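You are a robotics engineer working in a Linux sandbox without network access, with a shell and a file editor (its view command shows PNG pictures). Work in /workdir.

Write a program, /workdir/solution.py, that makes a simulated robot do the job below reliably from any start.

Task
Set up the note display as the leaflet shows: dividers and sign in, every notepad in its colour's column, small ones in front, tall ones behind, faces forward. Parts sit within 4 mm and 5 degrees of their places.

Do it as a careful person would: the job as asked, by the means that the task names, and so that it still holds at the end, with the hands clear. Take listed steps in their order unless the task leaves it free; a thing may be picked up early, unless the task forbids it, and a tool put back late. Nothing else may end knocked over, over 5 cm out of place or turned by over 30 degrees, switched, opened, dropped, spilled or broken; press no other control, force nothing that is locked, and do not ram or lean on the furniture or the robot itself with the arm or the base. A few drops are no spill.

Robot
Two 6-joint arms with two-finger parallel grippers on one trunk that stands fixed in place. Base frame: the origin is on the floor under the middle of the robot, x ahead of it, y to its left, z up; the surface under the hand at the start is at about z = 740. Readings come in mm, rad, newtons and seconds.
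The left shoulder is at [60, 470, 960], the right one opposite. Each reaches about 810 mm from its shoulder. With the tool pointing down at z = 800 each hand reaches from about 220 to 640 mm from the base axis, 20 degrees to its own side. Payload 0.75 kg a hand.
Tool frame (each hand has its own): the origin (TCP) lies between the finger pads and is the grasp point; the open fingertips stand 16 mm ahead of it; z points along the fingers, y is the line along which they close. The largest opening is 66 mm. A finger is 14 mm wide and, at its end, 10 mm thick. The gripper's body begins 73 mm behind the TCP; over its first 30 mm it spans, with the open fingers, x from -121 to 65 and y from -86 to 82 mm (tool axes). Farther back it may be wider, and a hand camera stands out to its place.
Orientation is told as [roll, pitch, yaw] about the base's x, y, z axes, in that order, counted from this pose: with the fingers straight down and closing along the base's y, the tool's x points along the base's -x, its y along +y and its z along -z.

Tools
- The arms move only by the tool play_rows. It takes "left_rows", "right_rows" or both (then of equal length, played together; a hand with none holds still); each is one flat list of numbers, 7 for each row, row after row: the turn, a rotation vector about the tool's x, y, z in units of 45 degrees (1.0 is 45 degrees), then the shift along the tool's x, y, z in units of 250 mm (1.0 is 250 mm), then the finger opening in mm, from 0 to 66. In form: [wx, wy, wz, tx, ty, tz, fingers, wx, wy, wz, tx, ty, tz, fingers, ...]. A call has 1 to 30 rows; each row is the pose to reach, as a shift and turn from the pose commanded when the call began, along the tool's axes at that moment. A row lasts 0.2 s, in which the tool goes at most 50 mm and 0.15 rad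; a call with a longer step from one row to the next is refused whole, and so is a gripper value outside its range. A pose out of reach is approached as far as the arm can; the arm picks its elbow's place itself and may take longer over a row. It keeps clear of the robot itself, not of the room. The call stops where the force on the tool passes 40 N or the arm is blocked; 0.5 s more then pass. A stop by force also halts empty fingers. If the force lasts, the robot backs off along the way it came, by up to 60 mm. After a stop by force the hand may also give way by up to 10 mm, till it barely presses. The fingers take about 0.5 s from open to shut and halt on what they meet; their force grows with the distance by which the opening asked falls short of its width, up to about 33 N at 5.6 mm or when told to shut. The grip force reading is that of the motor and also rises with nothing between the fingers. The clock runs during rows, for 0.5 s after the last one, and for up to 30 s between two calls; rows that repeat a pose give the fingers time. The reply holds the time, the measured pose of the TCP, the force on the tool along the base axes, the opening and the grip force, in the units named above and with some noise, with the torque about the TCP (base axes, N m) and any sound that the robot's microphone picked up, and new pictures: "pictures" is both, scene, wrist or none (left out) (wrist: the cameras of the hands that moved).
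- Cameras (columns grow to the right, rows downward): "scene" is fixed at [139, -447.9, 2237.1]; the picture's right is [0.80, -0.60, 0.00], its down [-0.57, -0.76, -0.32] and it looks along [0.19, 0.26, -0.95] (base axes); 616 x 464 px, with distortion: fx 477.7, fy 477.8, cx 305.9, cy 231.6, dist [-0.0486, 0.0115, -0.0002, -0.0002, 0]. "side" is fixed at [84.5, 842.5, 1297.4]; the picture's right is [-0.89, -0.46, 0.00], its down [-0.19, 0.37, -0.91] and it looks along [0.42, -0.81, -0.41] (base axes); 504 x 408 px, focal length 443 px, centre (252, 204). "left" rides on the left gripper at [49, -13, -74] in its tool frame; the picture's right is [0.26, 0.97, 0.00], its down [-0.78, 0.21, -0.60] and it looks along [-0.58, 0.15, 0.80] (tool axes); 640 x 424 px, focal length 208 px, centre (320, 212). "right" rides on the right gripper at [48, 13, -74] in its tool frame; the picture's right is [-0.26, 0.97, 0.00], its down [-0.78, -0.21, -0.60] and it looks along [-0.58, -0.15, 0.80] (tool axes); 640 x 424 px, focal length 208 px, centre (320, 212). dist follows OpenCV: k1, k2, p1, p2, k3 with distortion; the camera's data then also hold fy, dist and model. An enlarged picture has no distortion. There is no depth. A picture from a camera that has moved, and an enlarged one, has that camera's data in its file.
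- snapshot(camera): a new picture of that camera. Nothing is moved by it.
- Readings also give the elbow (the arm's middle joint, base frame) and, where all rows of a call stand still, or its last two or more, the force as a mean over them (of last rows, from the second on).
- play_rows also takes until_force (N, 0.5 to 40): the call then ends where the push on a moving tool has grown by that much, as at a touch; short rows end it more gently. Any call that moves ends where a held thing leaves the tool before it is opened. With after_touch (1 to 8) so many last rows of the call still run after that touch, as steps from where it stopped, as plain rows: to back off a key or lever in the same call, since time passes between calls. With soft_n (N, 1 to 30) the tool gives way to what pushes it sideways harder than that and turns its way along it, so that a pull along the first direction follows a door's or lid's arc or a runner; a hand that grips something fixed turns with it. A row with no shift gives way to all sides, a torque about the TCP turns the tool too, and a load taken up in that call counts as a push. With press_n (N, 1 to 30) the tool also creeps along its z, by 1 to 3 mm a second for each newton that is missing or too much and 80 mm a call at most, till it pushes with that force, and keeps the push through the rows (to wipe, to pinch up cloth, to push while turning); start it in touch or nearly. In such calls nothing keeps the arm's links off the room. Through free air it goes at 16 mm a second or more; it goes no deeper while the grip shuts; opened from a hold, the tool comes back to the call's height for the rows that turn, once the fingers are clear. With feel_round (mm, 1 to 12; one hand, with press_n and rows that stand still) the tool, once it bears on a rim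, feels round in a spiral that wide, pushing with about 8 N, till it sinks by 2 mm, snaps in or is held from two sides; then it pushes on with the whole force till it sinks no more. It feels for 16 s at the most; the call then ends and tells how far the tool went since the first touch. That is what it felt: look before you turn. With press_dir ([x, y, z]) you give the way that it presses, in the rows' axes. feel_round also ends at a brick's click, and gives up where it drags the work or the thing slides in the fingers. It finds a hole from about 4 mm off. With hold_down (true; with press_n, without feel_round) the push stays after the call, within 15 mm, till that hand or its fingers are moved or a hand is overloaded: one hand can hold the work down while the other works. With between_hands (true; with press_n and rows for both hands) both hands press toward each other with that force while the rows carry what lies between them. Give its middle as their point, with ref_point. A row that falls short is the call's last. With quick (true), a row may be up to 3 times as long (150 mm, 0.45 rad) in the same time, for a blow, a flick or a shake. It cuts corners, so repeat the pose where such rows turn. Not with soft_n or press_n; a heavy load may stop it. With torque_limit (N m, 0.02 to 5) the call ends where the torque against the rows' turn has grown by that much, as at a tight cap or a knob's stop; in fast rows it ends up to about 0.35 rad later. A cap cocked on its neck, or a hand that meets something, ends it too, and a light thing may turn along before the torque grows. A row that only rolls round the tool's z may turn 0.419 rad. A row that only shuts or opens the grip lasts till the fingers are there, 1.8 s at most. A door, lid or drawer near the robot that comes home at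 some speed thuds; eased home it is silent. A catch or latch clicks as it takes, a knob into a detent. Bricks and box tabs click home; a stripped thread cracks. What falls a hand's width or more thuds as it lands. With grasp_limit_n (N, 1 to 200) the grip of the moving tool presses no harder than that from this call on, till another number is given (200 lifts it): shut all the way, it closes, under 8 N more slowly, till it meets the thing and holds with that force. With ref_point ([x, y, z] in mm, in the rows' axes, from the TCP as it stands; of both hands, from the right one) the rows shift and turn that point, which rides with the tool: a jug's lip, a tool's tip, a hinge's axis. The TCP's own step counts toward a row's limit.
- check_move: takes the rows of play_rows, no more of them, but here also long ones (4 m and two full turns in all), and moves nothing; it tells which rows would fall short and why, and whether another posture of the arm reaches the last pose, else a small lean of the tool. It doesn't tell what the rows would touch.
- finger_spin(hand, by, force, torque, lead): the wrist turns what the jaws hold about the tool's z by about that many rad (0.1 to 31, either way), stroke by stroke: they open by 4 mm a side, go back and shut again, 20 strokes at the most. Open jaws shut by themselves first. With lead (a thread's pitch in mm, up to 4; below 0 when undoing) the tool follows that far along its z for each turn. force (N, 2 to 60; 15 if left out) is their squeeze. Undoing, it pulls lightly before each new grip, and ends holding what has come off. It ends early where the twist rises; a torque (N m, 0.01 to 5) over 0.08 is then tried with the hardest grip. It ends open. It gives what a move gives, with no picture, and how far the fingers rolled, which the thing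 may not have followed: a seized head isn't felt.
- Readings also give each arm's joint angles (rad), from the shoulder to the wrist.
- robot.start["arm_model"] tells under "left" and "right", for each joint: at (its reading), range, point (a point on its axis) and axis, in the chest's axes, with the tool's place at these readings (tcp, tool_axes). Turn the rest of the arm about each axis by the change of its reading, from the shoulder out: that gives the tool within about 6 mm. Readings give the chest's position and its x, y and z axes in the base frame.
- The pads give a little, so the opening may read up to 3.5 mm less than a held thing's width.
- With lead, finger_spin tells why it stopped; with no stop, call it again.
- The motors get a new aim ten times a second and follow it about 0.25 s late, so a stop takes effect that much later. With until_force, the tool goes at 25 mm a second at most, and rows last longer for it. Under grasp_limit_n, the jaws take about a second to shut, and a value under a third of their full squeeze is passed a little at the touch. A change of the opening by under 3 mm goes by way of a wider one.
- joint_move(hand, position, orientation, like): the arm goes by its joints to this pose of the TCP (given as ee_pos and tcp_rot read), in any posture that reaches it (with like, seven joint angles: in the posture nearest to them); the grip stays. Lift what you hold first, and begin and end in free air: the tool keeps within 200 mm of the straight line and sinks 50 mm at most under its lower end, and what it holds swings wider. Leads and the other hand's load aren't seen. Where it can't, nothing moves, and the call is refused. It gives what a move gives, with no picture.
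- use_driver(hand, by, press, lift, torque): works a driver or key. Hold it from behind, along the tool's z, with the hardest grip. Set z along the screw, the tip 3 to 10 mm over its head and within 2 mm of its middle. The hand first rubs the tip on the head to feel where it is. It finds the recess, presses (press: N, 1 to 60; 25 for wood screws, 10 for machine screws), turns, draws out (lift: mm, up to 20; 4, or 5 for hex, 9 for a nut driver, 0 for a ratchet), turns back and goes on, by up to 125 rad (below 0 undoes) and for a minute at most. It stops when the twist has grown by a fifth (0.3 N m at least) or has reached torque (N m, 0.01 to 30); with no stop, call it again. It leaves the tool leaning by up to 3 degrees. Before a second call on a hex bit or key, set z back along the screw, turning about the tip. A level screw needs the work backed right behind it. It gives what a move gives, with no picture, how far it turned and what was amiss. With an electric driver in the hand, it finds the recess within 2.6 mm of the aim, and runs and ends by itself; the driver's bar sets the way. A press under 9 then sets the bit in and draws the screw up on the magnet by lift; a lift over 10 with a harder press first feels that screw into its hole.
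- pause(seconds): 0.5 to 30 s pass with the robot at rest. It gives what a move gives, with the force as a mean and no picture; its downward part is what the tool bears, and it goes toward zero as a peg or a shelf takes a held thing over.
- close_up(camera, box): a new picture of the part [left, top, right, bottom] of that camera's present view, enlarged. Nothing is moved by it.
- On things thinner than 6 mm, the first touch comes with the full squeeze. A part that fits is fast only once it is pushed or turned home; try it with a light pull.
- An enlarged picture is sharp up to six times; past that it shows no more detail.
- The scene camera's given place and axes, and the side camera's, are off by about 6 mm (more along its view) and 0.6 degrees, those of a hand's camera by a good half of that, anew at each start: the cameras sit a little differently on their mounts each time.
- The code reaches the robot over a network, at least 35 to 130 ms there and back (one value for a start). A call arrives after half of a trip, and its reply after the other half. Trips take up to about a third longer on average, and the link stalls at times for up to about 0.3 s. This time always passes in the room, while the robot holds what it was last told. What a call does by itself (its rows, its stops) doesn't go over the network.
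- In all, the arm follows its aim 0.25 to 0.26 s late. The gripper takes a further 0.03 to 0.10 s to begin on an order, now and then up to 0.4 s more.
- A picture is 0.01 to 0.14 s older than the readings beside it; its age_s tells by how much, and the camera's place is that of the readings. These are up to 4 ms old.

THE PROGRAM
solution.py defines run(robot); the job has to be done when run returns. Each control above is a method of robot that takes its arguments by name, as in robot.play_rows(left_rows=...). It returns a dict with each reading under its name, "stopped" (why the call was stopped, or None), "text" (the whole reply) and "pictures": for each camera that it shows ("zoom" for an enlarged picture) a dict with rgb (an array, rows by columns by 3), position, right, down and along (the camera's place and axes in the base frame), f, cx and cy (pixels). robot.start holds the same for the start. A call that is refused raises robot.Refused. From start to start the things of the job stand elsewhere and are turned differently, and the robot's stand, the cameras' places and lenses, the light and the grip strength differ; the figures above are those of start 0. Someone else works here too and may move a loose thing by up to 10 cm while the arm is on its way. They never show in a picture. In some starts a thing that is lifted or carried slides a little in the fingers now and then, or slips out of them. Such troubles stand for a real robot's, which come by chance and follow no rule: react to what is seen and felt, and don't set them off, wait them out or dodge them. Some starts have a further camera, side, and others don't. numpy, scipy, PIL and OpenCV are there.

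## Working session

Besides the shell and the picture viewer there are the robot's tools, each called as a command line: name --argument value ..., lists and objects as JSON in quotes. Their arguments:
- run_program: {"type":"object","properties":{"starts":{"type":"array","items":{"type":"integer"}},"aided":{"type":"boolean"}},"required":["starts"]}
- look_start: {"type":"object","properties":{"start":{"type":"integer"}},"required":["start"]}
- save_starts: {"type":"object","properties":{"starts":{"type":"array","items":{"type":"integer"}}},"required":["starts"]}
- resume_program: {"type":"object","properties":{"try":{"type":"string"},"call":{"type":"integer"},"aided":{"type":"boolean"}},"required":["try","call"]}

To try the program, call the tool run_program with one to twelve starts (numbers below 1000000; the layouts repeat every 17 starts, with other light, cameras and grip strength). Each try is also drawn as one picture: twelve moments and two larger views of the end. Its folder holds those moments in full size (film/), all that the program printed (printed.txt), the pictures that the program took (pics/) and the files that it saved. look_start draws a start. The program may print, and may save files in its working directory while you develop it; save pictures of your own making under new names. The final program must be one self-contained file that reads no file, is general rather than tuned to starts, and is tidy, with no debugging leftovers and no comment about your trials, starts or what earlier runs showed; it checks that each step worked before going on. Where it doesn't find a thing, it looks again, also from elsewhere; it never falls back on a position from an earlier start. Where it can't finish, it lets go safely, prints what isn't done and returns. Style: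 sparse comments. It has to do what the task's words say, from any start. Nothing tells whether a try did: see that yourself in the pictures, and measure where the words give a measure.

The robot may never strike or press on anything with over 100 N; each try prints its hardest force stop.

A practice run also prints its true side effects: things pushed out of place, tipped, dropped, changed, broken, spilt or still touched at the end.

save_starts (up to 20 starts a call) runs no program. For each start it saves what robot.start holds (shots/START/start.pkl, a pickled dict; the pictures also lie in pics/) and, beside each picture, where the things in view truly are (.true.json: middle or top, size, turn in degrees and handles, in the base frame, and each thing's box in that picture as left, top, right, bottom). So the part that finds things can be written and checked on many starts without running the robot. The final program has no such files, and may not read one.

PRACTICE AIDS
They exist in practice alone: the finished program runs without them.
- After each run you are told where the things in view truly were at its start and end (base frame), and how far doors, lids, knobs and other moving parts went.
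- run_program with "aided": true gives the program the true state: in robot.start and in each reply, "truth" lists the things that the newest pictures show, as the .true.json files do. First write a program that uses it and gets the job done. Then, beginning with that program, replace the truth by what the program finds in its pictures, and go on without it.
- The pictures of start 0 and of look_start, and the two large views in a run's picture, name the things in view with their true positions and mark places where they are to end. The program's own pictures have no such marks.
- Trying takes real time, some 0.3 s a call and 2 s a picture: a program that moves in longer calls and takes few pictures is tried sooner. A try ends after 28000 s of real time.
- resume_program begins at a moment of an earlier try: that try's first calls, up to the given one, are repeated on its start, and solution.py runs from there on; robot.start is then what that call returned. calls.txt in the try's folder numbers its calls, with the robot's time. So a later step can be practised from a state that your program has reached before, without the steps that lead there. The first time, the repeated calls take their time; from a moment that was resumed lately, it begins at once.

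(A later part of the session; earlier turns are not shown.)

```bash
cd /workdir; cat src/c_vision.py src/c_search.py
```

```text
# ---------------------------------------------------------------- pictures

PAINT = {
    'wood': (150, 115, 75), 'rack': (105, 72, 38), 'case': (105, 113, 125), 'floor': (42, 40, 38),
    'hole': (40, 27, 15), 'white': (205, 203, 198), 'finger': (35, 35, 35), 'print': (60, 32, 26),
    'yellow': (190, 180, 75), 'blue': (115, 170, 195), 'green': (145, 190, 125), 'pink': (215, 125, 130),
}
CHROMA = np.eye(3) - 1 / 3


class View:
    """A picture and the frame of the camera that took it."""

    def __init__(self, picture, camera):
        self.camera, self.f = camera, float(picture['f'])
        self.centre = np.array([picture['cx'], picture['cy']]) - .5
        rgb = np.ascontiguousarray(picture['rgb'][:, :, :3])
        if picture.get('dist') is not None:
            K = np.array([[self.f, 0, self.centre[0]], [0, self.f, self.centre[1]], [0, 0, 1]])
            rgb = cv2.undistort(rgb, K, np.array(picture['dist'], float))
        self.size = np.array(rgb.shape[1::-1])
        self.image = cv2.GaussianBlur(rgb.astype(np.float32), (0, 0), .7)
        self._gaps = None
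        self.n = TRUTH.get('pics', 0) - 1  # dev

    def project(self, local):
        return local[..., :2] / np.maximum(local[..., 2:], 1e-3) * self.f + self.centre

    def pixel(self, points):
        return self.project(apply(inv(self.camera.world()), points))

    def rays(self, px):
        return np.c_[(px - self.centre) / self.f, np.ones(len(px))] @ self.camera.world()[:3, :3].T

    def inside(self, px, margin=3):
        return ((px > margin) & (px < self.size - 1 - margin)).all(-1)

    def colours(self, px):
        grid = px.reshape(len(px), -1, 2).astype(np.float32)
        got = cv2.remap(self.image, grid[..., 0], grid[..., 1], cv2.INTER_LINEAR, borderMode=cv2.BORDER_REPLICATE)
        return got.reshape(px.shape[:-1] + (3,))

    def gaps(self):
        """For 16 directions of rising brightness, and 8 without sign, the distance to the next such edge."""
        if self._gaps is None:
            soft = np.log(cv2.GaussianBlur(self.image, (0, 0), .7) + 15)
            gx, gy = (cv2.Sobel(soft, cv2.CV_32F, *d) / 8 for d in ((1, 0), (0, 1)))
            best = (gx ** 2 + gy ** 2).argmax(2)[..., None]
            dx, dy = (np.take_along_axis(g, best, 2)[..., 0] for g in (gx, gy))
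            sign = np.where(dx * gx.sum(2) + dy * gy.sum(2) < 0, -1, 1)
            dx, dy = dx * sign, dy * sign
            edge = cv2.Canny((dx * 4000).astype(np.int16), (dy * 4000).astype(np.int16), 50, 100, L2gradient=True) > 0
            angle = np.arctan2(dy, dx)
            maps = [cv2.distanceTransform((~(edge & (np.cos(angle - k * np.pi / 8) > .945))).astype(np.uint8),
                                          cv2.DIST_L2, 3) for k in range(16)]
            maps += [np.minimum(maps[k], maps[k + 8]) for k in range(8)]
            self._gaps = np.pad(np.minimum(np.array(maps) * 4, 255).astype(np.uint8), ((0, 0), (1, 1), (1, 1)),
                                constant_values=255)
        return self._gaps


def close_view(robot, name, wide, points, least=.2):
    """An enlarged picture of the part of a view that holds these points."""
    px = wide.pixel(points)
    lo, hi = np.clip(px.min(0), 0, wide.size), np.clip(px.max(0), 0, wide.size)
    half = wide.size * np.clip(((hi - lo) / wide.size).max(), least, 1) / 2
    middle = np.clip((lo + hi) / 2, half, wide.size - half)
    reply = robot.close_up(camera=name, box=np.round(np.r_[middle - half, middle + half]).astype(int).tolist())
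    return View(reply['pictures']['zoom'], wide.camera)


def cast(origin, rays, bodies):
    """Where rays first meet the bodies: distance in ray lengths, body, solid and the face's normal."""
    n = len(rays)
    depth, body, solid, normal = np.full(n, np.inf), np.full(n, -1), np.zeros(n, int), np.tile(UP, (n, 1))
    for b, node in enumerate(bodies):
        W, shape = node.world(), node.shape
        o, d = apply(inv(W), origin), rays @ W[:3, :3] + 1e-12
        t0, t1 = (shape.lo - o) / d, (shape.hi - o) / d
        near = np.flatnonzero(np.maximum(np.minimum(t0, t1).max(1), 0) <= np.maximum(t0, t1).min(1))
        if not len(near):
            continue
        planes = shape.planes
        slope = (d[near] @ planes[..., :3].reshape(-1, 3).T).reshape((len(near),) + planes.shape[:2]) + 1e-12
        t = -(planes[..., :3] @ o + planes[..., 3]) / slope
        entering = np.where(slope < 0, t, -np.inf)
        enter = entering.max(2)
        enter[(enter > np.where(slope > 0, t, np.inf).min(2)) | (enter < 0)] = np.inf
        k = enter.argmin(1)
        rows = np.arange(len(near))
        closer = enter[rows, k] < depth[near]
        rows, k, hit = rows[closer], k[closer], near[closer]
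        depth[hit], body[hit], solid[hit] = enter[rows, k], b, k
        normal[hit] = planes[k, entering[rows, k].argmax(1), :3] @ W[:3, :3].T
    return depth, body, solid, normal


def stuff_at(bodies, body, solid):
    names = [[node.colour if s.stuff == 'paper' else s.stuff for s in node.shape.solids] for node in bodies] + [[None]]
    starts = np.cumsum([0] + [len(n) for n in names[:-1]])
    return np.array([str(name) for n in names for name in n], dtype='U8')[starts[body] + solid]


class Marks:
    """The points on the bodies' edges that a view should show, and the change of colour expected across each."""

    def __init__(self, view, bodies, spacing=5., only=None):
        self.view, self.bodies = view, bodies
        C = view.camera.world()
        eye, found = C[:3, 3], []
        for b, node in enumerate(bodies):
            if only is not None and node not in only:
                continue
            s, M = node.shape, inv(C) @ node.world()
            local, ray = apply(M, s.at), s.at - inv(M)[:3, 3]
            px = view.project(local)
            length = norm(view.project(local + s.step @ M[:3, :3].T) - px, axis=1)
            ok = (s.drawn & (local[:, 2] > 15) & view.inside(px, 6) & (length * local[:, 2] > .25 * view.f)
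                  & (np.minimum((ray * s.side_a).sum(1), (ray * s.side_b).sum(1)) < 0))
            i = np.flatnonzero(ok)
            i = i[np.diff(np.floor(np.cumsum(np.r_[spacing / 2, length[i]]) / spacing)) > 0]
            found.append(np.c_[np.full(len(i), b), i, s.at[i], s.step[i]])
        found = np.vstack(found)
        self.body, self.index = found[:, 0].astype(int), found[:, 1].astype(int)
        self.at, self.step = found[:, 2:5], found[:, 5:]
        self.update()
        rays = view.rays(self.px)
        self.keep((cast(eye, rays, bodies)[0] - self.depth) * norm(rays, axis=1) > -.6)
        sides = []
        for s in (-1.5, 1.5):
            rays = view.rays(self.px + s * self.normal)
            depth, body, solid, normal = cast(eye, rays, bodies)
            stuff = stuff_at(bodies, body, solid)
            ground = eye + rays * ((TABLE - eye[2]) / np.minimum(rays[:, 2], -1e-6))[:, None]
            stuff[(body < 0) & (norm(ground - self.world, axis=1) < 110)] = 'wood'
            paint = np.log(np.array([PAINT.get(n, (np.nan,) * 3) for n in stuff]).reshape(-1, 3))
            sides.append((stuff, normal, paint + .3 * (np.clip(normal[:, 2:], -.5, 1) - 1), depth))
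        (sa, na, pa, da), (sb, nb, pb, db) = sides
        own = np.array([bodies[b].shape.solids[bodies[b].shape.owner[i]].stuff for b, i in zip(self.body, self.index)])
        flat = (sa == sb) & ((na * nb).sum(1) > .9)
        hidden = (sa == 'mask') | (sb == 'mask') | (((sa == 'finger') | (sb == 'finger')) & (own != 'finger'))
        self.change = np.nan_to_num(pb - pa)
        self.change[(sa == sb) & (np.abs(na[:, 2] - nb[:, 2]) < .5)] = 0
        self.change[sa == 'finger'], self.change[sb == 'finger'] = 1, -1
        self.keep(~hidden & ~(flat & (np.abs(np.minimum(da, 1e5) - np.minimum(db, 1e5)) < 8))
                  & ~((sa == 'finger') & (sb == 'finger')))

    def keep(self, which):
        for name in ('body', 'index', 'at', 'step', 'world', 'depth', 'px', 'normal', 'change'):
            if hasattr(self, name):
                setattr(self, name, getattr(self, name)[which])

    def update(self):
        W = np.array([node.world() for node in self.bodies])[self.body]
        self.world = np.einsum('nij,nj->ni', W[:, :3, :3], self.at) + W[:, :3, 3]
        local = apply(inv(self.view.camera.world()), self.world)
        self.depth, self.px = local[:, 2], self.view.project(local)
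        along = self.view.pixel(self.world + .1 * np.einsum('nij,nj->ni', W[:, :3, :3], self.step)) - self.px
        self.normal = along[:, ::-1] * [-1, 1] / norm(along, axis=1, keepdims=True)

    def kinds(self):
        """Which of the view's maps of gaps each point belongs to."""
        bright = self.change.mean(1)
        turned = np.arctan2(self.normal[:, 1], self.normal[:, 0]) + np.pi * (bright < 0)
        kind = np.round(turned / (np.pi / 8)).astype(int) % 16
        return np.where(np.abs(bright) > .25, kind, 16 + kind % 8)

    def motion(self, free):
        """How far each point moves in the picture for each free way of the frames."""
        view, columns = self.view, []
        C = view.camera.world()
        for node, L in free:
            W = node.world()
            sign = np.array([b.under(node) for b in self.bodies], float)[self.body] - view.camera.under(node)
            w, v = (W[:3, :3] @ L[:3]).T, (W[:3, :3] @ L[3:]).T
            columns.append((np.cross(w[None], (self.world - W[:3, 3])[:, None]) + v) * sign[:, None, None])
        d = np.concatenate(columns, 1) @ C[:3, :3]
        return (view.f * d[..., :2] - (self.px - view.centre)[:, None] * d[..., 2:]) / self.depth[:, None, None]

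    def edges(self, reach):
        """The edges that cross each point's normal: their offsets and how well they suit."""
        s = np.arange(-reach - 3, reach + 3.1, .5)
        line = self.px[:, None] + s[:, None] * self.normal[:, None]
        along = self.normal[:, None, ::-1] * [1, -1]
        strip = sum(self.view.colours(line + a * along) for a in (-2, -1, 0, 1, 2)) / 5
        slope = norm(strip[:, 2:] - strip[:, :-2], axis=2)
        a, b, c = slope[:, 2:-4], slope[:, 3:-3], slope[:, 4:-2]
        offset = s[4:-4] + .25 * np.clip((c - a) / np.maximum(2 * b - a - c, 1e-6), -1, 1)
        change = np.log((strip[:, 7:-1] + 10) / (strip[:, 1:-7] + 10))
        strength = b / (strip[:, 4:-4].mean(2) + 15)
        weight = np.where((b >= a) & (b > c) & (strength > .015), strength / (strength + .06), 0)
        scale = CHROMA + .6 / 3
        seen, meant = change @ scale, (self.change @ scale)[:, None]
        size = norm(meant, axis=2)
        agree = (seen * meant).sum(2) / (norm(seen, axis=2) * size + 1e-9)
        weight *= np.where(size > .05, np.clip(.55 + .7 * agree, .05, 1), .7) * self.view.inside(line[:, 4:-4], 2)
        best = np.argsort(-weight, 1)[:, :5]
        return np.take_along_axis(offset, best, 1), np.take_along_axis(weight, best, 1)


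class Fit:
    """Moves free frames, each with its spread, till the bodies' edges lie on those of the views."""

    def __init__(self, views, bodies, free, only=None):
        self.views, self.bodies, self.free, self.only = views, bodies, free, only
        self.rest = [node.T.copy() for node, L in free]
        self.cuts = np.cumsum([0] + [L.shape[1] for node, L in free])
        self.d = np.zeros(self.cuts[-1])
        self.score, self.hits = 0., []
        self.cov = np.eye(len(self.d))

    def set(self, d):
        self.d = d
        for (node, L), T, a, b in zip(self.free, self.rest, self.cuts, self.cuts[1:]):
            node.T = T @ twist(L @ d[a:b])

    def marks(self, spacing):
        found = [Marks(view, self.bodies, spacing, self.only) for view in self.views]
        return [m for m in found if len(m.px)]

    def guesses(self, count=4, tries=6000, spacing=9., width=1.3):
        """The best few values of the free frames by distance to edges of like direction, with their scores."""
        marks = self.marks(spacing)
        if not marks:
            return []
        rng = np.random.default_rng(0)
        parts = []
        for m in marks:
            m.keep(rng.permutation(len(m.px))[:350])
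            parts.append((m, m.motion(self.free), m.kinds()))
        J = np.concatenate([j for m, j, kind in parts])
        gain, axes = np.linalg.eigh(np.einsum('nki,nli->kl', J, J) / len(J))
        gain = np.sqrt(np.maximum(gain, 1e-9))

        def rate(D, radius):
            table = np.exp(-.5 * (np.arange(256) / 4 / radius) ** 2).astype(np.float32)
            total = 0
            for m, j, kind in parts:
                gaps = m.view.gaps()
                x, y = (np.clip(m.px[:, i] + 1.5 + (D - self.d) @ j[..., i].T, 0, m.view.size[i] + 1).astype(np.int32)
                        for i in (0, 1))
                total = total + table[gaps[kind, y, x]].sum(1)
            return total / len(J) - .002 * (D ** 2).sum(1)

        radius = np.clip(gain.max() / 5, 1.5, 5)
        D = self.d + rng.normal(size=(tries, len(gain))) * width * np.minimum(1, gain / radius) @ axes.T
        while True:
            order = np.argsort(-rate(D, radius))[:600]
            kept = []
            for d in D[order]:
                if all(norm((d - k) @ axes * gain) > 2.2 * radius for k in kept):
                    kept.append(d)
                    if len(kept) == 3 * count:
                        break
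            if radius < 1.3:
                kept = np.array(kept[:count])
                return list(zip(rate(kept, radius), kept))
            step = np.minimum(.7 * radius / gain, .6)
            D = np.vstack([k + np.vstack([0 * k, rng.normal(size=(200, len(gain))) * step @ axes.T]) for k in kept])
            radius *= .72

    def refine(self, reaches=(6, 3), spacing=5.):
        for reach in reaches:
            marks = self.marks(spacing)
            if not marks:
                self.score, self.hits = 0., []
                return self
            J = np.concatenate([np.einsum('nki,ni->nk', m.motion(self.free), m.normal) for m in marks])
            offset, weight = (np.concatenate(a) for a in zip(*(m.edges(reach) for m in marks)))
            noise = np.concatenate([np.hypot(.6, .2 * m.view.f / m.depth) for m in marks])
            step = np.zeros(len(self.d))
            for wide in np.r_[np.linspace(reach * .45, 0, 7), 0, 0]:
                miss = offset - (J @ step)[:, None]
                sigma = np.hypot(noise, wide)
                like = weight * np.exp(-.5 * (miss / sigma[:, None]) ** 2)
                like /= like.sum(1, keepdims=True) + .12
                w = 1 / (2.5 * sigma) ** 2
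                H = J.T @ (J * (w * like.sum(1))[:, None]) + np.eye(len(step))
                step += np.linalg.solve(H, J.T @ (w * (like * miss).sum(1)) - self.d - step)
            self.set(self.d + step)
        self.cov, self.score = np.linalg.inv(H), like.sum(1).mean()
        self.hits = list(zip(marks, np.split(like.sum(1), np.cumsum([len(m.px) for m in marks]))))
        return self

    def share(self, nodes, camera=None):
        """The share of these bodies' edges that lie on edges of the pictures (of one camera, if given)."""
        wanted = np.array([body in nodes for body in self.bodies])
        hits = np.concatenate([[]] + [hit[wanted[m.body]] for m, hit in self.hits if camera in (None, m.view.camera)])
        return hits.sum() / (len(hits) + 2)

    def search(self, count=3, **options):
        results = []
        for d in [self.d] + [d for rating, d in self.guesses(count, **options)]:
            self.set(d)
            self.refine((5, 3), 9.)
            results.append((self.score - .002 * self.d @ self.d, self.d))
        self.set(max(results, key=lambda r: r[0])[1])
        return self.refine((4, 3))

    def spread_of(self, node):
        k = [n for n, L in self.free].index(node)
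        a, b = self.cuts[k:k + 2]
        return self.free[k][1] @ np.linalg.cholesky(self.cov[a:b, a:b])


def best_fit(views, bodies, part, doubt, starts):
    """The best of the fits of one part from these poses."""
    rated = []
    for T in starts:
        part.T = T
        fit = Fit(views, bodies, [(part, doubt)], [part])
        rated.append((max(fit.guesses(1, 1500) + [(0, None)], key=lambda g: g[0])[0] if len(starts) > 3 else 0, len(rated), fit))
    found = []
    for rating, i, fit in sorted(rated, reverse=True)[:3]:
        fit.set(fit.d)
        found.append((fit.search().share([part]), i, fit))
    fit = max(found)[2]
    fit.set(fit.d)
    return fit


def comb(view, root, bodies, xs, ys, yaws, step=4., count=5):
    """Looks over a patch of the table for a thing that stands on it, puts it there and gives the score."""
    grid = np.array(list(itertools.product(np.arange(*xs, step), np.arange(*ys, step), [0])), np.float32)
    middle, C, found = grid.mean(0), view.camera.world(), []
    radius = .6 * step * view.f / norm(C[:3, 3] - middle - TABLE * UP)
    table = np.exp(-.5 * (np.arange(256) / 4 / radius) ** 2).astype(np.float32)
    offsets = ((grid - middle) @ C[:3, :3]).astype(np.float32)[:, None]
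    for yaw in yaws:
        root.T = shift(middle[0], middle[1], TABLE) @ turn(z=yaw)
        m = Marks(view, bodies, 7.)
        if not len(m.px):
            continue
        m.keep(np.random.default_rng(0).permutation(len(m.px))[:220])
        px = view.project(apply(inv(C), m.world).astype(np.float32) + offsets)
        x, y = (np.clip(px[..., i] + 1.5, 0, view.size[i] + 1).astype(np.int32) for i in (0, 1))
        rating = table[view.gaps()[m.kinds(), y, x]].mean(1)
        found += [(rating[i], *grid[i, :2], yaw) for i in np.argsort(-rating)[:30]]
    kept, results = [], [(0., root.T)]
    for rating, x, y, yaw in sorted(found, reverse=True):
        if len(kept) < count and all(np.hypot(x - a, y - b) + 2 * abs(yaw - c) > 14 for a, b, c in kept):
            kept.append((x, y, yaw))
            root.T = shift(x, y, TABLE) @ turn(z=yaw)
            results.append((Fit([view], bodies, [(root, spread((.5, .5, 3), 5))]).refine((5, 3, 3)).score, root.T))
    score, root.T = max(results, key=lambda r: r[0])
    return score


# ---------------------------------------------------------------- looking for a part that fell

class Clues:
    """For a view, where the known bodies don't account for its colours and those of a lost part do."""
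    STEP = 3

    def __init__(self, view, bodies, stuffs):
        self.view = view
        xs, ys = (np.arange(1, n, self.STEP) for n in view.size)
        px = np.stack(np.meshgrid(xs, ys), 2)
        eye, self.rays = view.camera.world()[:3, 3], view.rays(px.reshape(-1, 2))
        depth, body, solid, normal = (np.concatenate(a) for a in zip(*(cast(eye, r, bodies) for r in np.array_split(self.rays, 8))))
        self.depth, known = depth.reshape(px.shape[:2]), stuff_at(bodies, body, solid).reshape(px.shape[:2])
        seen = np.log(cv2.blur(view.image, (2, 2))[px[..., 1], px[..., 0]] + 8)
        usual = {s: np.median(seen[known == s], 0) for s in PAINT if (known == s).sum() > 40}
        casts = [usual[s] - np.log(np.add(PAINT[s], 8)) for s in usual if s not in ('finger', 'hole', 'floor')]
        light = np.median(casts, 0) if casts else 0

        def misfit(s):
            d = seen - usual.get(s, np.log(np.add(PAINT[s], 8)) + light)
            bright = d.mean(2)
            return (norm(d @ CHROMA, axis=2) / .07) ** 2 + np.where(bright > 0, bright / .3, bright / .45) ** 2

        def near(mask):
            return cv2.dilate(mask.astype(np.uint8), np.ones((3, 3))) > 0

        ground = np.min([np.where(near(known == s), misfit(s), 16) for s in PAINT], 0)
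        blind = near(~np.isin(known, list(PAINT)) | (known == 'finger'))
        self.maps = np.array([np.where(blind, 0, np.clip((ground - np.minimum(misfit(s), 16)) / 6, -1, 1)) for s in stuffs], np.float32)

    def scale(self, point):
        """Cells for each mm at this point."""
        return self.view.f / self.STEP / apply(inv(self.view.camera.world()), point)[2]

    def spot(self, stuffs):
        """The area of the largest patch of these stuffs, and a point on what lies behind it."""
        strong = cv2.morphologyEx((self.maps[stuffs].max(0) > .6).astype(np.uint8), cv2.MORPH_OPEN, np.ones((2, 2)))
        area = strong * np.minimum(self.depth * self.STEP / self.view.f, 10) ** 2
        count, patches = cv2.connectedComponents(cv2.dilate(strong, np.ones((3, 3))))
        areas = np.bincount(patches.ravel(), area.ravel())
        cells = ((patches == areas.argmax()) & (strong > 0)).ravel()
        if not cells.any():
            return 0., None
        return areas.max(), self.view.camera.world()[:3, 3] + self.rays[cells].mean(0) * np.median(self.depth.ravel()[cells])


def skin(part):
    """Points on a part's faces, with their areas as vectors and their stuffs."""
    points, areas, stuffs = [], [], []
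    for solid in part.shape.solids:
        for plane in solid.planes:
            face = solid.points[np.abs(solid.points @ plane[:3] + plane[3]) < 1e-4]
            frame = np.linalg.svd(face - face.mean(0))[2][:2]
            flat = (face - face.mean(0)) @ frame.T
            cells = np.ceil(np.ptp(flat, axis=0) / 11)
            grid = np.array(list(itertools.product(*((np.arange(n) + .5) / n for n in cells)))) * np.ptp(flat, axis=0) + flat.min(0)
            for p in grid @ frame + face.mean(0):
                depths = [(s.planes @ np.r_[p + .05 * plane[:3], 1]).max() for s in part.shape.solids]
                if min(depths) > 0 and (solid.planes @ np.r_[p, 1]).max() < .01 and np.ptp(flat, axis=0).min() > 1:
                    points.append(p)
                    areas.append(plane[:3] * np.prod(np.ptp(flat, axis=0) / cells))
                    stuffs.append(part.colour if solid.stuff == 'paper' else solid.stuff)
    return np.array(points), np.array(areas), stuffs


def outlines(part, clues, stuffs, near, count=5):
    """The poses about this point in which the part covers most of the clues, and least else."""
    rng, middle = np.random.default_rng(0), (part.shape.lo + part.shape.hi) / 2
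    points, areas, names = skin(part)
    points, kinds = points - middle, np.array([stuffs.index(name) for name in names])

    def rate(turns, places, blur, some):
        R, total = turns.as_matrix().astype(np.float32), 0
        for clue in clues:
            C = clue.view.camera.world().astype(np.float32)
            M = (C[:3, :3].T @ R).transpose(0, 2, 1)
            local = points[some].astype(np.float32) @ M + ((places - C[:3, 3]) @ C[:3, :3]).astype(np.float32)[:, None]
            shown = np.maximum(0, -np.einsum('nki,nki->nk', areas[some].astype(np.float32) @ M, local)) / norm(local, axis=2)
            x, y = (np.clip(a / clue.STEP + 1, 0, n + 1).astype(np.int32)
                    for a, n in zip(np.moveaxis(clue.view.project(local), 2, 0), clue.depth.shape[::-1]))
            maps = np.array([np.pad(cv2.GaussianBlur(m, (0, 0), blur * clue.scale(near)), 1) for m in clue.maps])
            total = total + (shown * maps[kinds[some], y, x] * (local[..., 2] < np.pad(clue.depth, 1)[y, x] + blur)).sum(1)
        sunk = TABLE - places[:, 2] - (R[:, 2] @ points[some].T).min(1)
        return total - 3000 / len(points) * len(some) * np.maximum(0, sunk / blur - .5) / 5

    turns = Rotation.random(30000, random_state=0)
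    places = near + rng.normal(size=(len(turns), 3)) * 22 + 15 * UP
    order = np.argsort(-rate(turns, places, 7, np.arange(0, len(points), 3)))
    for keep, degrees, mm in ((240, 14, 9), (160, 10, 7), (100, 7, 5), (60, 5, 3.5), (40, 4, 2.5), (30, 3, 2), (24, 2, 1.5), (20, 1.5, 1)):
        each = 6000 // keep
        which = np.repeat(order[:keep], each)
        steps = rng.normal(size=(len(which), 6)) * (np.arange(len(which)) % each > 0)[:, None] * rng.uniform(.2, 1, (len(which), 1))
        turns, places = Rotation.from_rotvec(steps[:, :3] * degrees * DEG) * turns[which], places[which] + steps[:, 3:] * mm
        rating = rate(turns, places, max(mm / 2, 1.2), np.arange(0, len(points), 2 if mm > 4 else 1))
        order = rating.reshape(keep, each).argmax(1) + each * np.arange(keep)
        order = order[np.argsort(-rating[order])]
    kept = []
    for i in order:
        T = pose(turns[i].as_matrix(), places[i]) @ shift(*-middle)
        if len(kept) < count and all(norm(gap(T, other) * WEIGHTS) > 25 for other in kept):
            kept.append(T)
    trace('  outlines', rating[order[[0, 1, 2, 5, 10]]].round())  # dev
    return kept
```

```bash
cd /workdir; cat src/d_kin.py src/e_arm.py
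```

```text
# ---------------------------------------------------------------- the arms' joints

DOWN = np.diag([-1., 1., -1.])
JOINTS = [0, 1, 3, 4, 5, 6]
FRICTION = np.array([3, 0, 0, 3, 4, 4]) / 1000
SAG = np.array([0, 47, 23, 70, 0, 0]) / 1000
SCATTER = np.array([1.2, 2, 2, 1.5, 1.5, 1.5]) / 1000


def tool_pose(reading, hand):
    return pose(Rotation.from_euler('xyz', reading[hand + '_tcp_rot']).as_matrix() @ DOWN, reading[hand + '_ee_pos'])


def nearest_turn(M):
    u, _, v = np.linalg.svd(M)
    return u @ v


def camera_pose(picture):
    return pose(nearest_turn(np.array([picture[k] for k in ('right', 'down', 'along')]).T), picture['position'])


class Joints:
    def __init__(self, start, hand):
        model, self.side = start['arm_model'][hand], 1 if hand == 'right' else -1
        self.at, self.range, self.axis, point = (np.array(model[k], float)[JOINTS] for k in ('at', 'range', 'axis', 'point'))
        chest = pose(nearest_turn(np.array(start['chest axes']).T), start['chest position'])
        self.point = apply(chest, point)
        self.axis = self.axis @ chest[:3, :3].T / norm(self.axis, axis=1, keepdims=True)
        self.tool = chest @ pose(nearest_turn(np.array(model['tool_axes']).T), model['tcp'])
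        self.shoulder = self.point[1]
        self.wrist = apply(inv(self.tool), self.point[4])
        self.upper, self.fore = np.diff(self.chain(np.zeros(6))[2][[1, 2, 4]], axis=0)

    def chain(self, q):
        R, p, axes, points = np.eye(3), np.zeros(3), [], []
        for angle, axis, point in zip(q - self.at, self.axis, self.point):
            axes.append(R @ axis)
            points.append(R @ point + p)
            R = R @ rot(axis * angle)
            p = points[-1] - R @ point
        return pose(R, p) @ self.tool, np.array(axes), np.array(points)

    def forward(self, q):
        """The tool's pose, and its turn and shift (base axes) for each joint."""
        T, axes, points = self.chain(q)
        return T, np.c_[axes, np.cross(axes, T[:3, 3] - points)].T

    def links(self, q):
        """The frames of the upper arm and the forearm."""
        T, axes, points = self.chain(q)
        return [aimed(points[b] - points[a], axes[1], points[a]) for a, b in ((1, 2), (2, 4))]

    def guess(self, T):
        """The posture for this pose, in closed form, with the elbow up and the forearm least twisted."""
        out, a, b = apply(T, self.wrist) - self.shoulder, norm(self.upper), norm(self.fore)
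        d, crook = min(norm(out), a + b - 1), np.arctan2(self.upper[0], self.upper[2])
        heading, bend = np.arctan2(out[1], out[0]), np.arccos((d * d - a * a - b * b) / (2 * a * b))
        lean = np.arctan2(norm(out[:2]), out[2]) - np.arctan2(b * np.sin(bend), a + b * np.cos(bend))
        R = (rot(heading * UP) @ rot([0, lean + bend, 0])).T @ T[:3, :3]
        k = -1 if R[0, 2] < -.2 * abs(R[1, 2]) else 1
        return np.array([self.side * heading, lean - crook, bend + crook, self.side * np.arctan2(k * R[1, 2], k * R[0, 2]),
                         k * np.arccos(np.clip(R[2, 2], -1, 1)), self.side * np.arctan2(k * R[2, 1], -k * R[2, 0])])

    def solve(self, T, q):
        for _ in range(40):
            now, J = self.forward(q)
            miss = gap(now, T)
            if norm(miss * WEIGHTS) < .003:
                break
            J = J * WEIGHTS[:, None]
            step = np.linalg.solve(J.T @ J + 4 * np.eye(6), J.T @ (miss * WEIGHTS))
            q = q + step / max(1, np.abs(step).max() / .3)
        return q

    def displaced(self, q, by):
        """This posture with the wrist shifted, as far as the arm reaches, and the wrist's joints left as they are."""
        T = self.forward(q)[0]
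        return np.clip(np.r_[(q + self.guess(shift(*by) @ T) - self.guess(T))[:3], q[3:]], *(self.range + [.1, -.1]).T)

    def stretch(self, T):
        return norm(apply(T, self.wrist) - self.shoulder)


WEIGHTS = np.array([200, 200, 200, 1, 1, 1.])


def gap(A, B):
    """The turn and shift from one pose to another, in base axes."""
    return np.r_[rotvec(B[:3, :3] @ A[:3, :3].T), B[:3, 3] - A[:3, 3]]


def moved(T, by):
    return pose(rot(by[:3]) @ T[:3, :3], T[:3, 3] + by[3:])



class Trouble(Exception):
    pass


class Lost(Trouble):
    pass


class Regression:
    """A Gaussian process over an arm's postures: a linear part, and one that holds only near a posture."""

    def __init__(self, length, most):
        self.length, self.most, self.seen, self.factor = length, most, [], None

    def near(self, a, b):
        d = norm((a[:, None] - b) * [1, 1, 1, .5, .5, .3], axis=2) / self.length
        return (1 + d) * np.exp(-d)

    def add(self, q, linear, local, value, noise):
        self.seen.append((q, linear, local, value, noise))
        if len(self.seen) > self.most:
            Q = np.array([s[0] for s in self.seen])
            del self.seen[np.triu(self.near(Q, Q), 1)[:self.most // 2].sum(1).argmax()]
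        qs, linear, local, values, noises = zip(*self.seen)
        self.Q, self.linear, self.local, self.n = np.array(qs), np.vstack(linear), np.vstack(local), len(value)
        K = np.kron(self.near(self.Q, self.Q), np.ones((self.n, self.n))) * (self.local @ self.local.T)
        self.factor = cho_factor(K + self.linear @ self.linear.T + block_diag(*noises))
        self.weights = cho_solve(self.factor, np.concatenate(values))

    def link(self, q, linear, local):
        return linear @ self.linear.T + np.repeat(self.near(q[None], self.Q), self.n) * (local @ self.local.T)

    def mean(self, q, linear, local):
        return self.link(q, linear, local) @ self.weights if self.seen else np.zeros(len(linear))

    def doubt(self, q, linear, local):
        K = linear @ linear.T + local @ local.T
        if self.seen:
            link = self.link(q, linear, local)
            K = K - link @ cho_solve(self.factor, link.T)
        return K


class Arm:
    """One arm. It learns how far its true pose is from its readings, and how far each joint trails its command."""

    def __init__(self, robot, hand):
        self.robot, self.hand, self.joints = robot, hand, Joints(robot.start, hand)
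        self.side = self.joints.side
        self.tool = Node(np.eye(4), None, hand_shape(self.side))
        self.fingers = [Node(np.eye(4), self.tool, finger_shape(k)) for k in (-1, 1)]
        self.links = [Node(np.eye(4), None, LINK) for _ in range(2)]
        self.bodies = [self.tool] + self.fingers + self.links
        self.camera = Node(inv(tool_pose(robot.start, hand)) @ camera_pose(robot.start['pictures'][hand]), self.tool)
        self.error = Regression(.25, 70)
        self.lags = [Regression(.2, 40) for _ in range(6)]
        self.grip, self.held, self.command, self.way, self.stopped = 66., None, None, np.ones(6), None
        self.empty_force = 0.
        self.update(robot.start)

    def update(self, reply):
        self.read, self.q = tool_pose(reply, self.hand), np.array(reply[self.hand + '_joint angles'])[JOINTS]
        self.opening, self.force = reply[self.hand + '_opening'], reply[self.hand + '_finger_force']
        self.tool.T = moved(self.read, self.error.mean(*self.error_terms(self.q)))
        for k, finger in zip((-1, 1), self.fingers):
            finger.T = shift(y=k * self.opening / 2)
        for link, T in zip(self.links, self.joints.links(self.q)):
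            link.T = T

    def error_terms(self, q):
        T, J = self.joints.forward(q)
        base = np.eye(6)
        base[3:, :3] = np.cross(T[:3, 3] - [450, 0, TABLE], np.eye(3))
        own = np.kron(np.eye(2), T[:3, :3])
        return (q, np.c_[J * .035, base * np.repeat([.008, 8], 3), own * np.repeat([.01, 2.5], 3)],
                np.c_[J * .002, np.diag(np.repeat([.007, 1.5], 3))])

    def doubt(self):
        """The spread of the tool's true pose, in its own axes."""
        own = np.kron(np.eye(2), self.tool.T[:3, :3])
        K = own.T @ self.error.doubt(*self.error_terms(self.q)) @ own
        return np.linalg.cholesky(2 * K + np.diag(np.repeat([.006, 1.], 3)) ** 2)

    def learn(self, L):
        """Takes the tool's present pose, with this spread, as seen."""
        L = np.kron(np.eye(2), self.tool.T[:3, :3]) @ L
        self.error.add(*self.error_terms(self.q), gap(self.read, self.tool.T), L @ L.T + np.diag(np.repeat([.001, .15], 3)) ** 2)

    def lag_terms(self, q, way):
        T, J = self.joints.forward(q)
        load = (J[5] + np.cross(J[:3].T, T[:3, :3] @ self.joints.wrist * .7)[:, 2]) / 500
        usual = -way * FRICTION - SAG * load * np.where(way * load > 0, 1, [1, .07, -.2, 1, 1, 1])
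        return usual, [(q, np.array([[1, w, g, w * g]]) * s, np.array([[1, w]]) * .6 * s)
                       for w, g, s in zip(way, load, [.001, .004, .003, .002, .002, .002])]

    def lag(self, q, way):
        usual, terms = self.lag_terms(q, way)
        return usual + [r.mean(*t)[0] for r, t in zip(self.lags, terms)]

    def lag_now(self):
        return np.linalg.solve(self.joints.forward(self.q)[1], gap(self.command, self.read))

    def posture(self, T, q=None):
        """The joint angles at which the tool truly has this pose."""
        q = self.joints.solve(T, self.q if q is None else q)
        for _ in range(2):
            q = self.joints.solve(moved(T, -self.error.mean(*self.error_terms(q))), q)
        return q

    def best_posture(self, T):
        """A posture for this pose, wherever the arm is now, or None if it is out of reach."""
        q = self.posture(T, self.joints.guess(moved(T, -self.error.mean(*self.error_terms(self.joints.guess(T))))))
        inside = (q > self.joints.range[:, 0] + .12).all() and (q < self.joints.range[:, 1] - .12).all()
        return q if inside and norm(gap(self.true_pose(q), T) * WEIGHTS) < 1 else None

    def ghost(self, T, opening):
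        tool = Node(T, None, self.tool.shape)
        return [tool] + [Node(shift(y=k * opening / 2), tool, f.shape) for k, f in zip((-1, 1), self.fingers)]

    def ghost_at(self, q):
        """The whole arm, with what it holds, in this posture."""
        hand = self.ghost(self.true_pose(q), self.opening if self.held else self.grip)
        held = [Node(self.held.T, hand[0], self.held.shape)] if self.held else []
        return hand + held + [Node(T, None, LINK) for T in self.joints.links(q)]

    def true_pose(self, q):
        return moved(self.joints.forward(q)[0], self.error.mean(*self.error_terms(q)))

    def jump(self, T):
        """Goes by the joints through free air; afterwards the command is known."""
        angles = Rotation.from_matrix(T[:3, :3] @ DOWN).as_euler('xyz')
        self.update(self.robot.joint_move(hand=self.hand, position=T[:3, 3].tolist(), orientation=angles.tolist()))
        self.command = T

    def commands(self, postures, free):
        """The poses to command so that the joints pass through these postures in spite of their friction."""
        here = self.joints.solve(self.read, self.q)
        lag, turned_at, last, out = self.lag_now(), here.copy(), here, []
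        total = np.abs(np.diff([here] + list(postures), axis=0)).sum(0)
        for q in postures:
            going = free & (total > .001) & (np.abs(q - last) > 1e-5)
            way = np.where(going, np.sign(q - last), self.way)
            turned_at = np.where(way != self.way, last, turned_at)
            lag, last, self.way = np.where(going, self.lag(q, way), lag), q, way
            T, J = self.joints.forward(q)
            out.append(moved(T, -J @ lag))
        return out, going, turned_at

    def play(self, poses, **options):
        path = []
        for T in poses:
            last = path[-1] if path else self.command
            step = untwist(inv(last) @ T)
            n = int(max(norm(step[:3]) / .14, norm(step[3:]) / 47)) + 1
            path += [blend(last, T, (i + 1) / n) for i in range(n)]
        while path:
            part, path = path[:30], path[30:]
            rows = [np.r_[untwist(inv(self.command) @ T) / np.repeat([np.pi / 4, 250], 3), self.grip] for T in part]
            reply = self.robot.play_rows(**{self.hand + '_rows': np.ravel(rows).tolist()}, **options)
            self.command, self.stopped = part[-1], reply['stopped']
            self.update(reply)
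            if self.stopped:
                trace('STOPPED', self.hand, reply['stopped'], reply['text'][:300])  # dev
                self.command = self.read
            if self.held and not self.grips():
                raise Lost(f'the {self.held} slipped out of the fingers')
            if self.stopped:
                return False
        return True

    def grips(self):
        """Whether the shut fingers have something between them. A card is too thin to show in the opening."""
        return self.opening > 2 or self.force > self.empty_force * 1.08

    def follow(self, postures, touching=False, free=True):
        poses, going, turned_at = self.commands(postures, free)
        if not self.play(poses):
            return False
        MOVES.append((self.hand, touching, self.q, turned_at, postures[-1], self.joints.solve(self.read, self.q), going, self.way, self.lag_now(), self.lag_terms(self.q, self.way)[0], len(postures)))  # dev
        if not touching:
            now = self.joints.solve(self.read, self.q)
            usual, terms = self.lag_terms(self.q, self.way)
            for j, miss in enumerate(self.lag_now() - usual):
                went, asked = ((q - turned_at)[j] * self.way[j] for q in (now, postures[-1]))
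                if went > .002 or (asked > .002 and going[j]):
                    stuck = 0 if went > .002 else .002 * self.way[j]
                    self.lags[j].add(*terms[j], [miss - stuck], np.eye(1) * (1.2 * SCATTER[j]) ** 2)
        return True

    def line(self, *goals, step=20., touching=False):
        """Takes the tool along straight lines through these true poses."""
        postures, last, q = [], self.tool.T, self.q
        for T in goals:
            d = untwist(inv(last) @ T)
            n = int(max(norm(d[:3]) * 300, norm(d[3:])) / step) + 1
            for i in range(n):
                q = self.posture(blend(last, T, (i + 1) / n), q)
                postures.append(q)
            last = T
        return self.follow(postures, touching)

    def swing(self, *stops, step=30.):
        """The postures that take the joints evenly through these."""
        stops = np.array((self.q,) + stops)
        places = [self.joints.forward(q)[0] for q in stops]
        lengths = [max(norm(d[:3]) * 300, norm(d[3:]), 1) for d in map(gap, places, places[1:])]
        along = np.cumsum([0] + list(np.maximum(lengths, np.abs(np.diff(stops, axis=0)).max(1) * 300)))
        s = np.linspace(0, 1, int(along[-1] / step) + 4)[1:]
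        s = along[-1] * (.5 * s + .5 * s * s * (3 - 2 * s))
        return np.array([np.interp(s, along, angles) for angles in stops.T]).T

    def measure(self, T, point, within, degrees):
        """The way to this pose and the joints' effect on it, at a point of the tool and in units of the tolerance."""
        W = np.eye(6)
        W[3:, :3] = np.cross(self.tool.T[:3, :3] @ point, np.eye(3))
        W /= np.r_[np.broadcast_to(degrees, 3) * DEG, within][:, None]
        return W @ gap(self.tool.T, T), W @ self.joints.forward(self.q)[1]

    def nudge(self, T, point=(0, 0, 0), within=(1, 1, 1), degrees=1., touching=False):
        """A short move by those joints that help more than their friction harms."""
        miss, J = self.measure(T, point, within, degrees)
        options = []
        for used in list(itertools.product((0, 1), repeat=6))[1:]:
            dq = np.linalg.lstsq(J * used, miss, rcond=None)[0]
            scatter = used * np.where(np.sign(dq) == self.way, SCATTER, 1.6 * SCATTER)
            options.append((norm(J @ dq - miss) ** 2 + norm(J * scatter) ** 2, tuple(dq), used))
        cost, dq, used = min(options)
        s = np.linspace(0, 1, int(norm(gap(self.tool.T, T)[3:]) / 5) + 2)[1:, None]
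        return self.follow(self.joints.solve(self.read, self.q) + s * dq, touching, np.array(used, bool))

    def settle(self, T, point=(0, 0, 0), within=(1, 1, 1), degrees=1., tries=4, touching=False):
        """Corrects the pose till that point of the tool is within so many mm (base axes); gives the miss in these units."""
        for k in range(tries + 1):
            miss = np.abs(self.measure(T, point, within, degrees)[0]).max()
            if miss < 1 or k == tries:
                trace('  settled', k, self.measure(T, point, (1, 1, 1), 1)[0])  # dev
                return miss
            if not self.nudge(T, point, within, degrees, touching):
                return np.inf

    def squeeze(self, opening, **options):
        self.grip = float(opening)
        return self.play([self.command] * 2, **options)

    def view(self, points=None):
        """A picture of the hand's camera; with points, a close one of them."""
        if points is None:
            reply = self.robot.snapshot(camera=self.hand)
            self.wide = View(reply['pictures'][self.hand], self.camera)
            return self.wide
        return close_view(self.robot, self.hand, self.wide, points)
```

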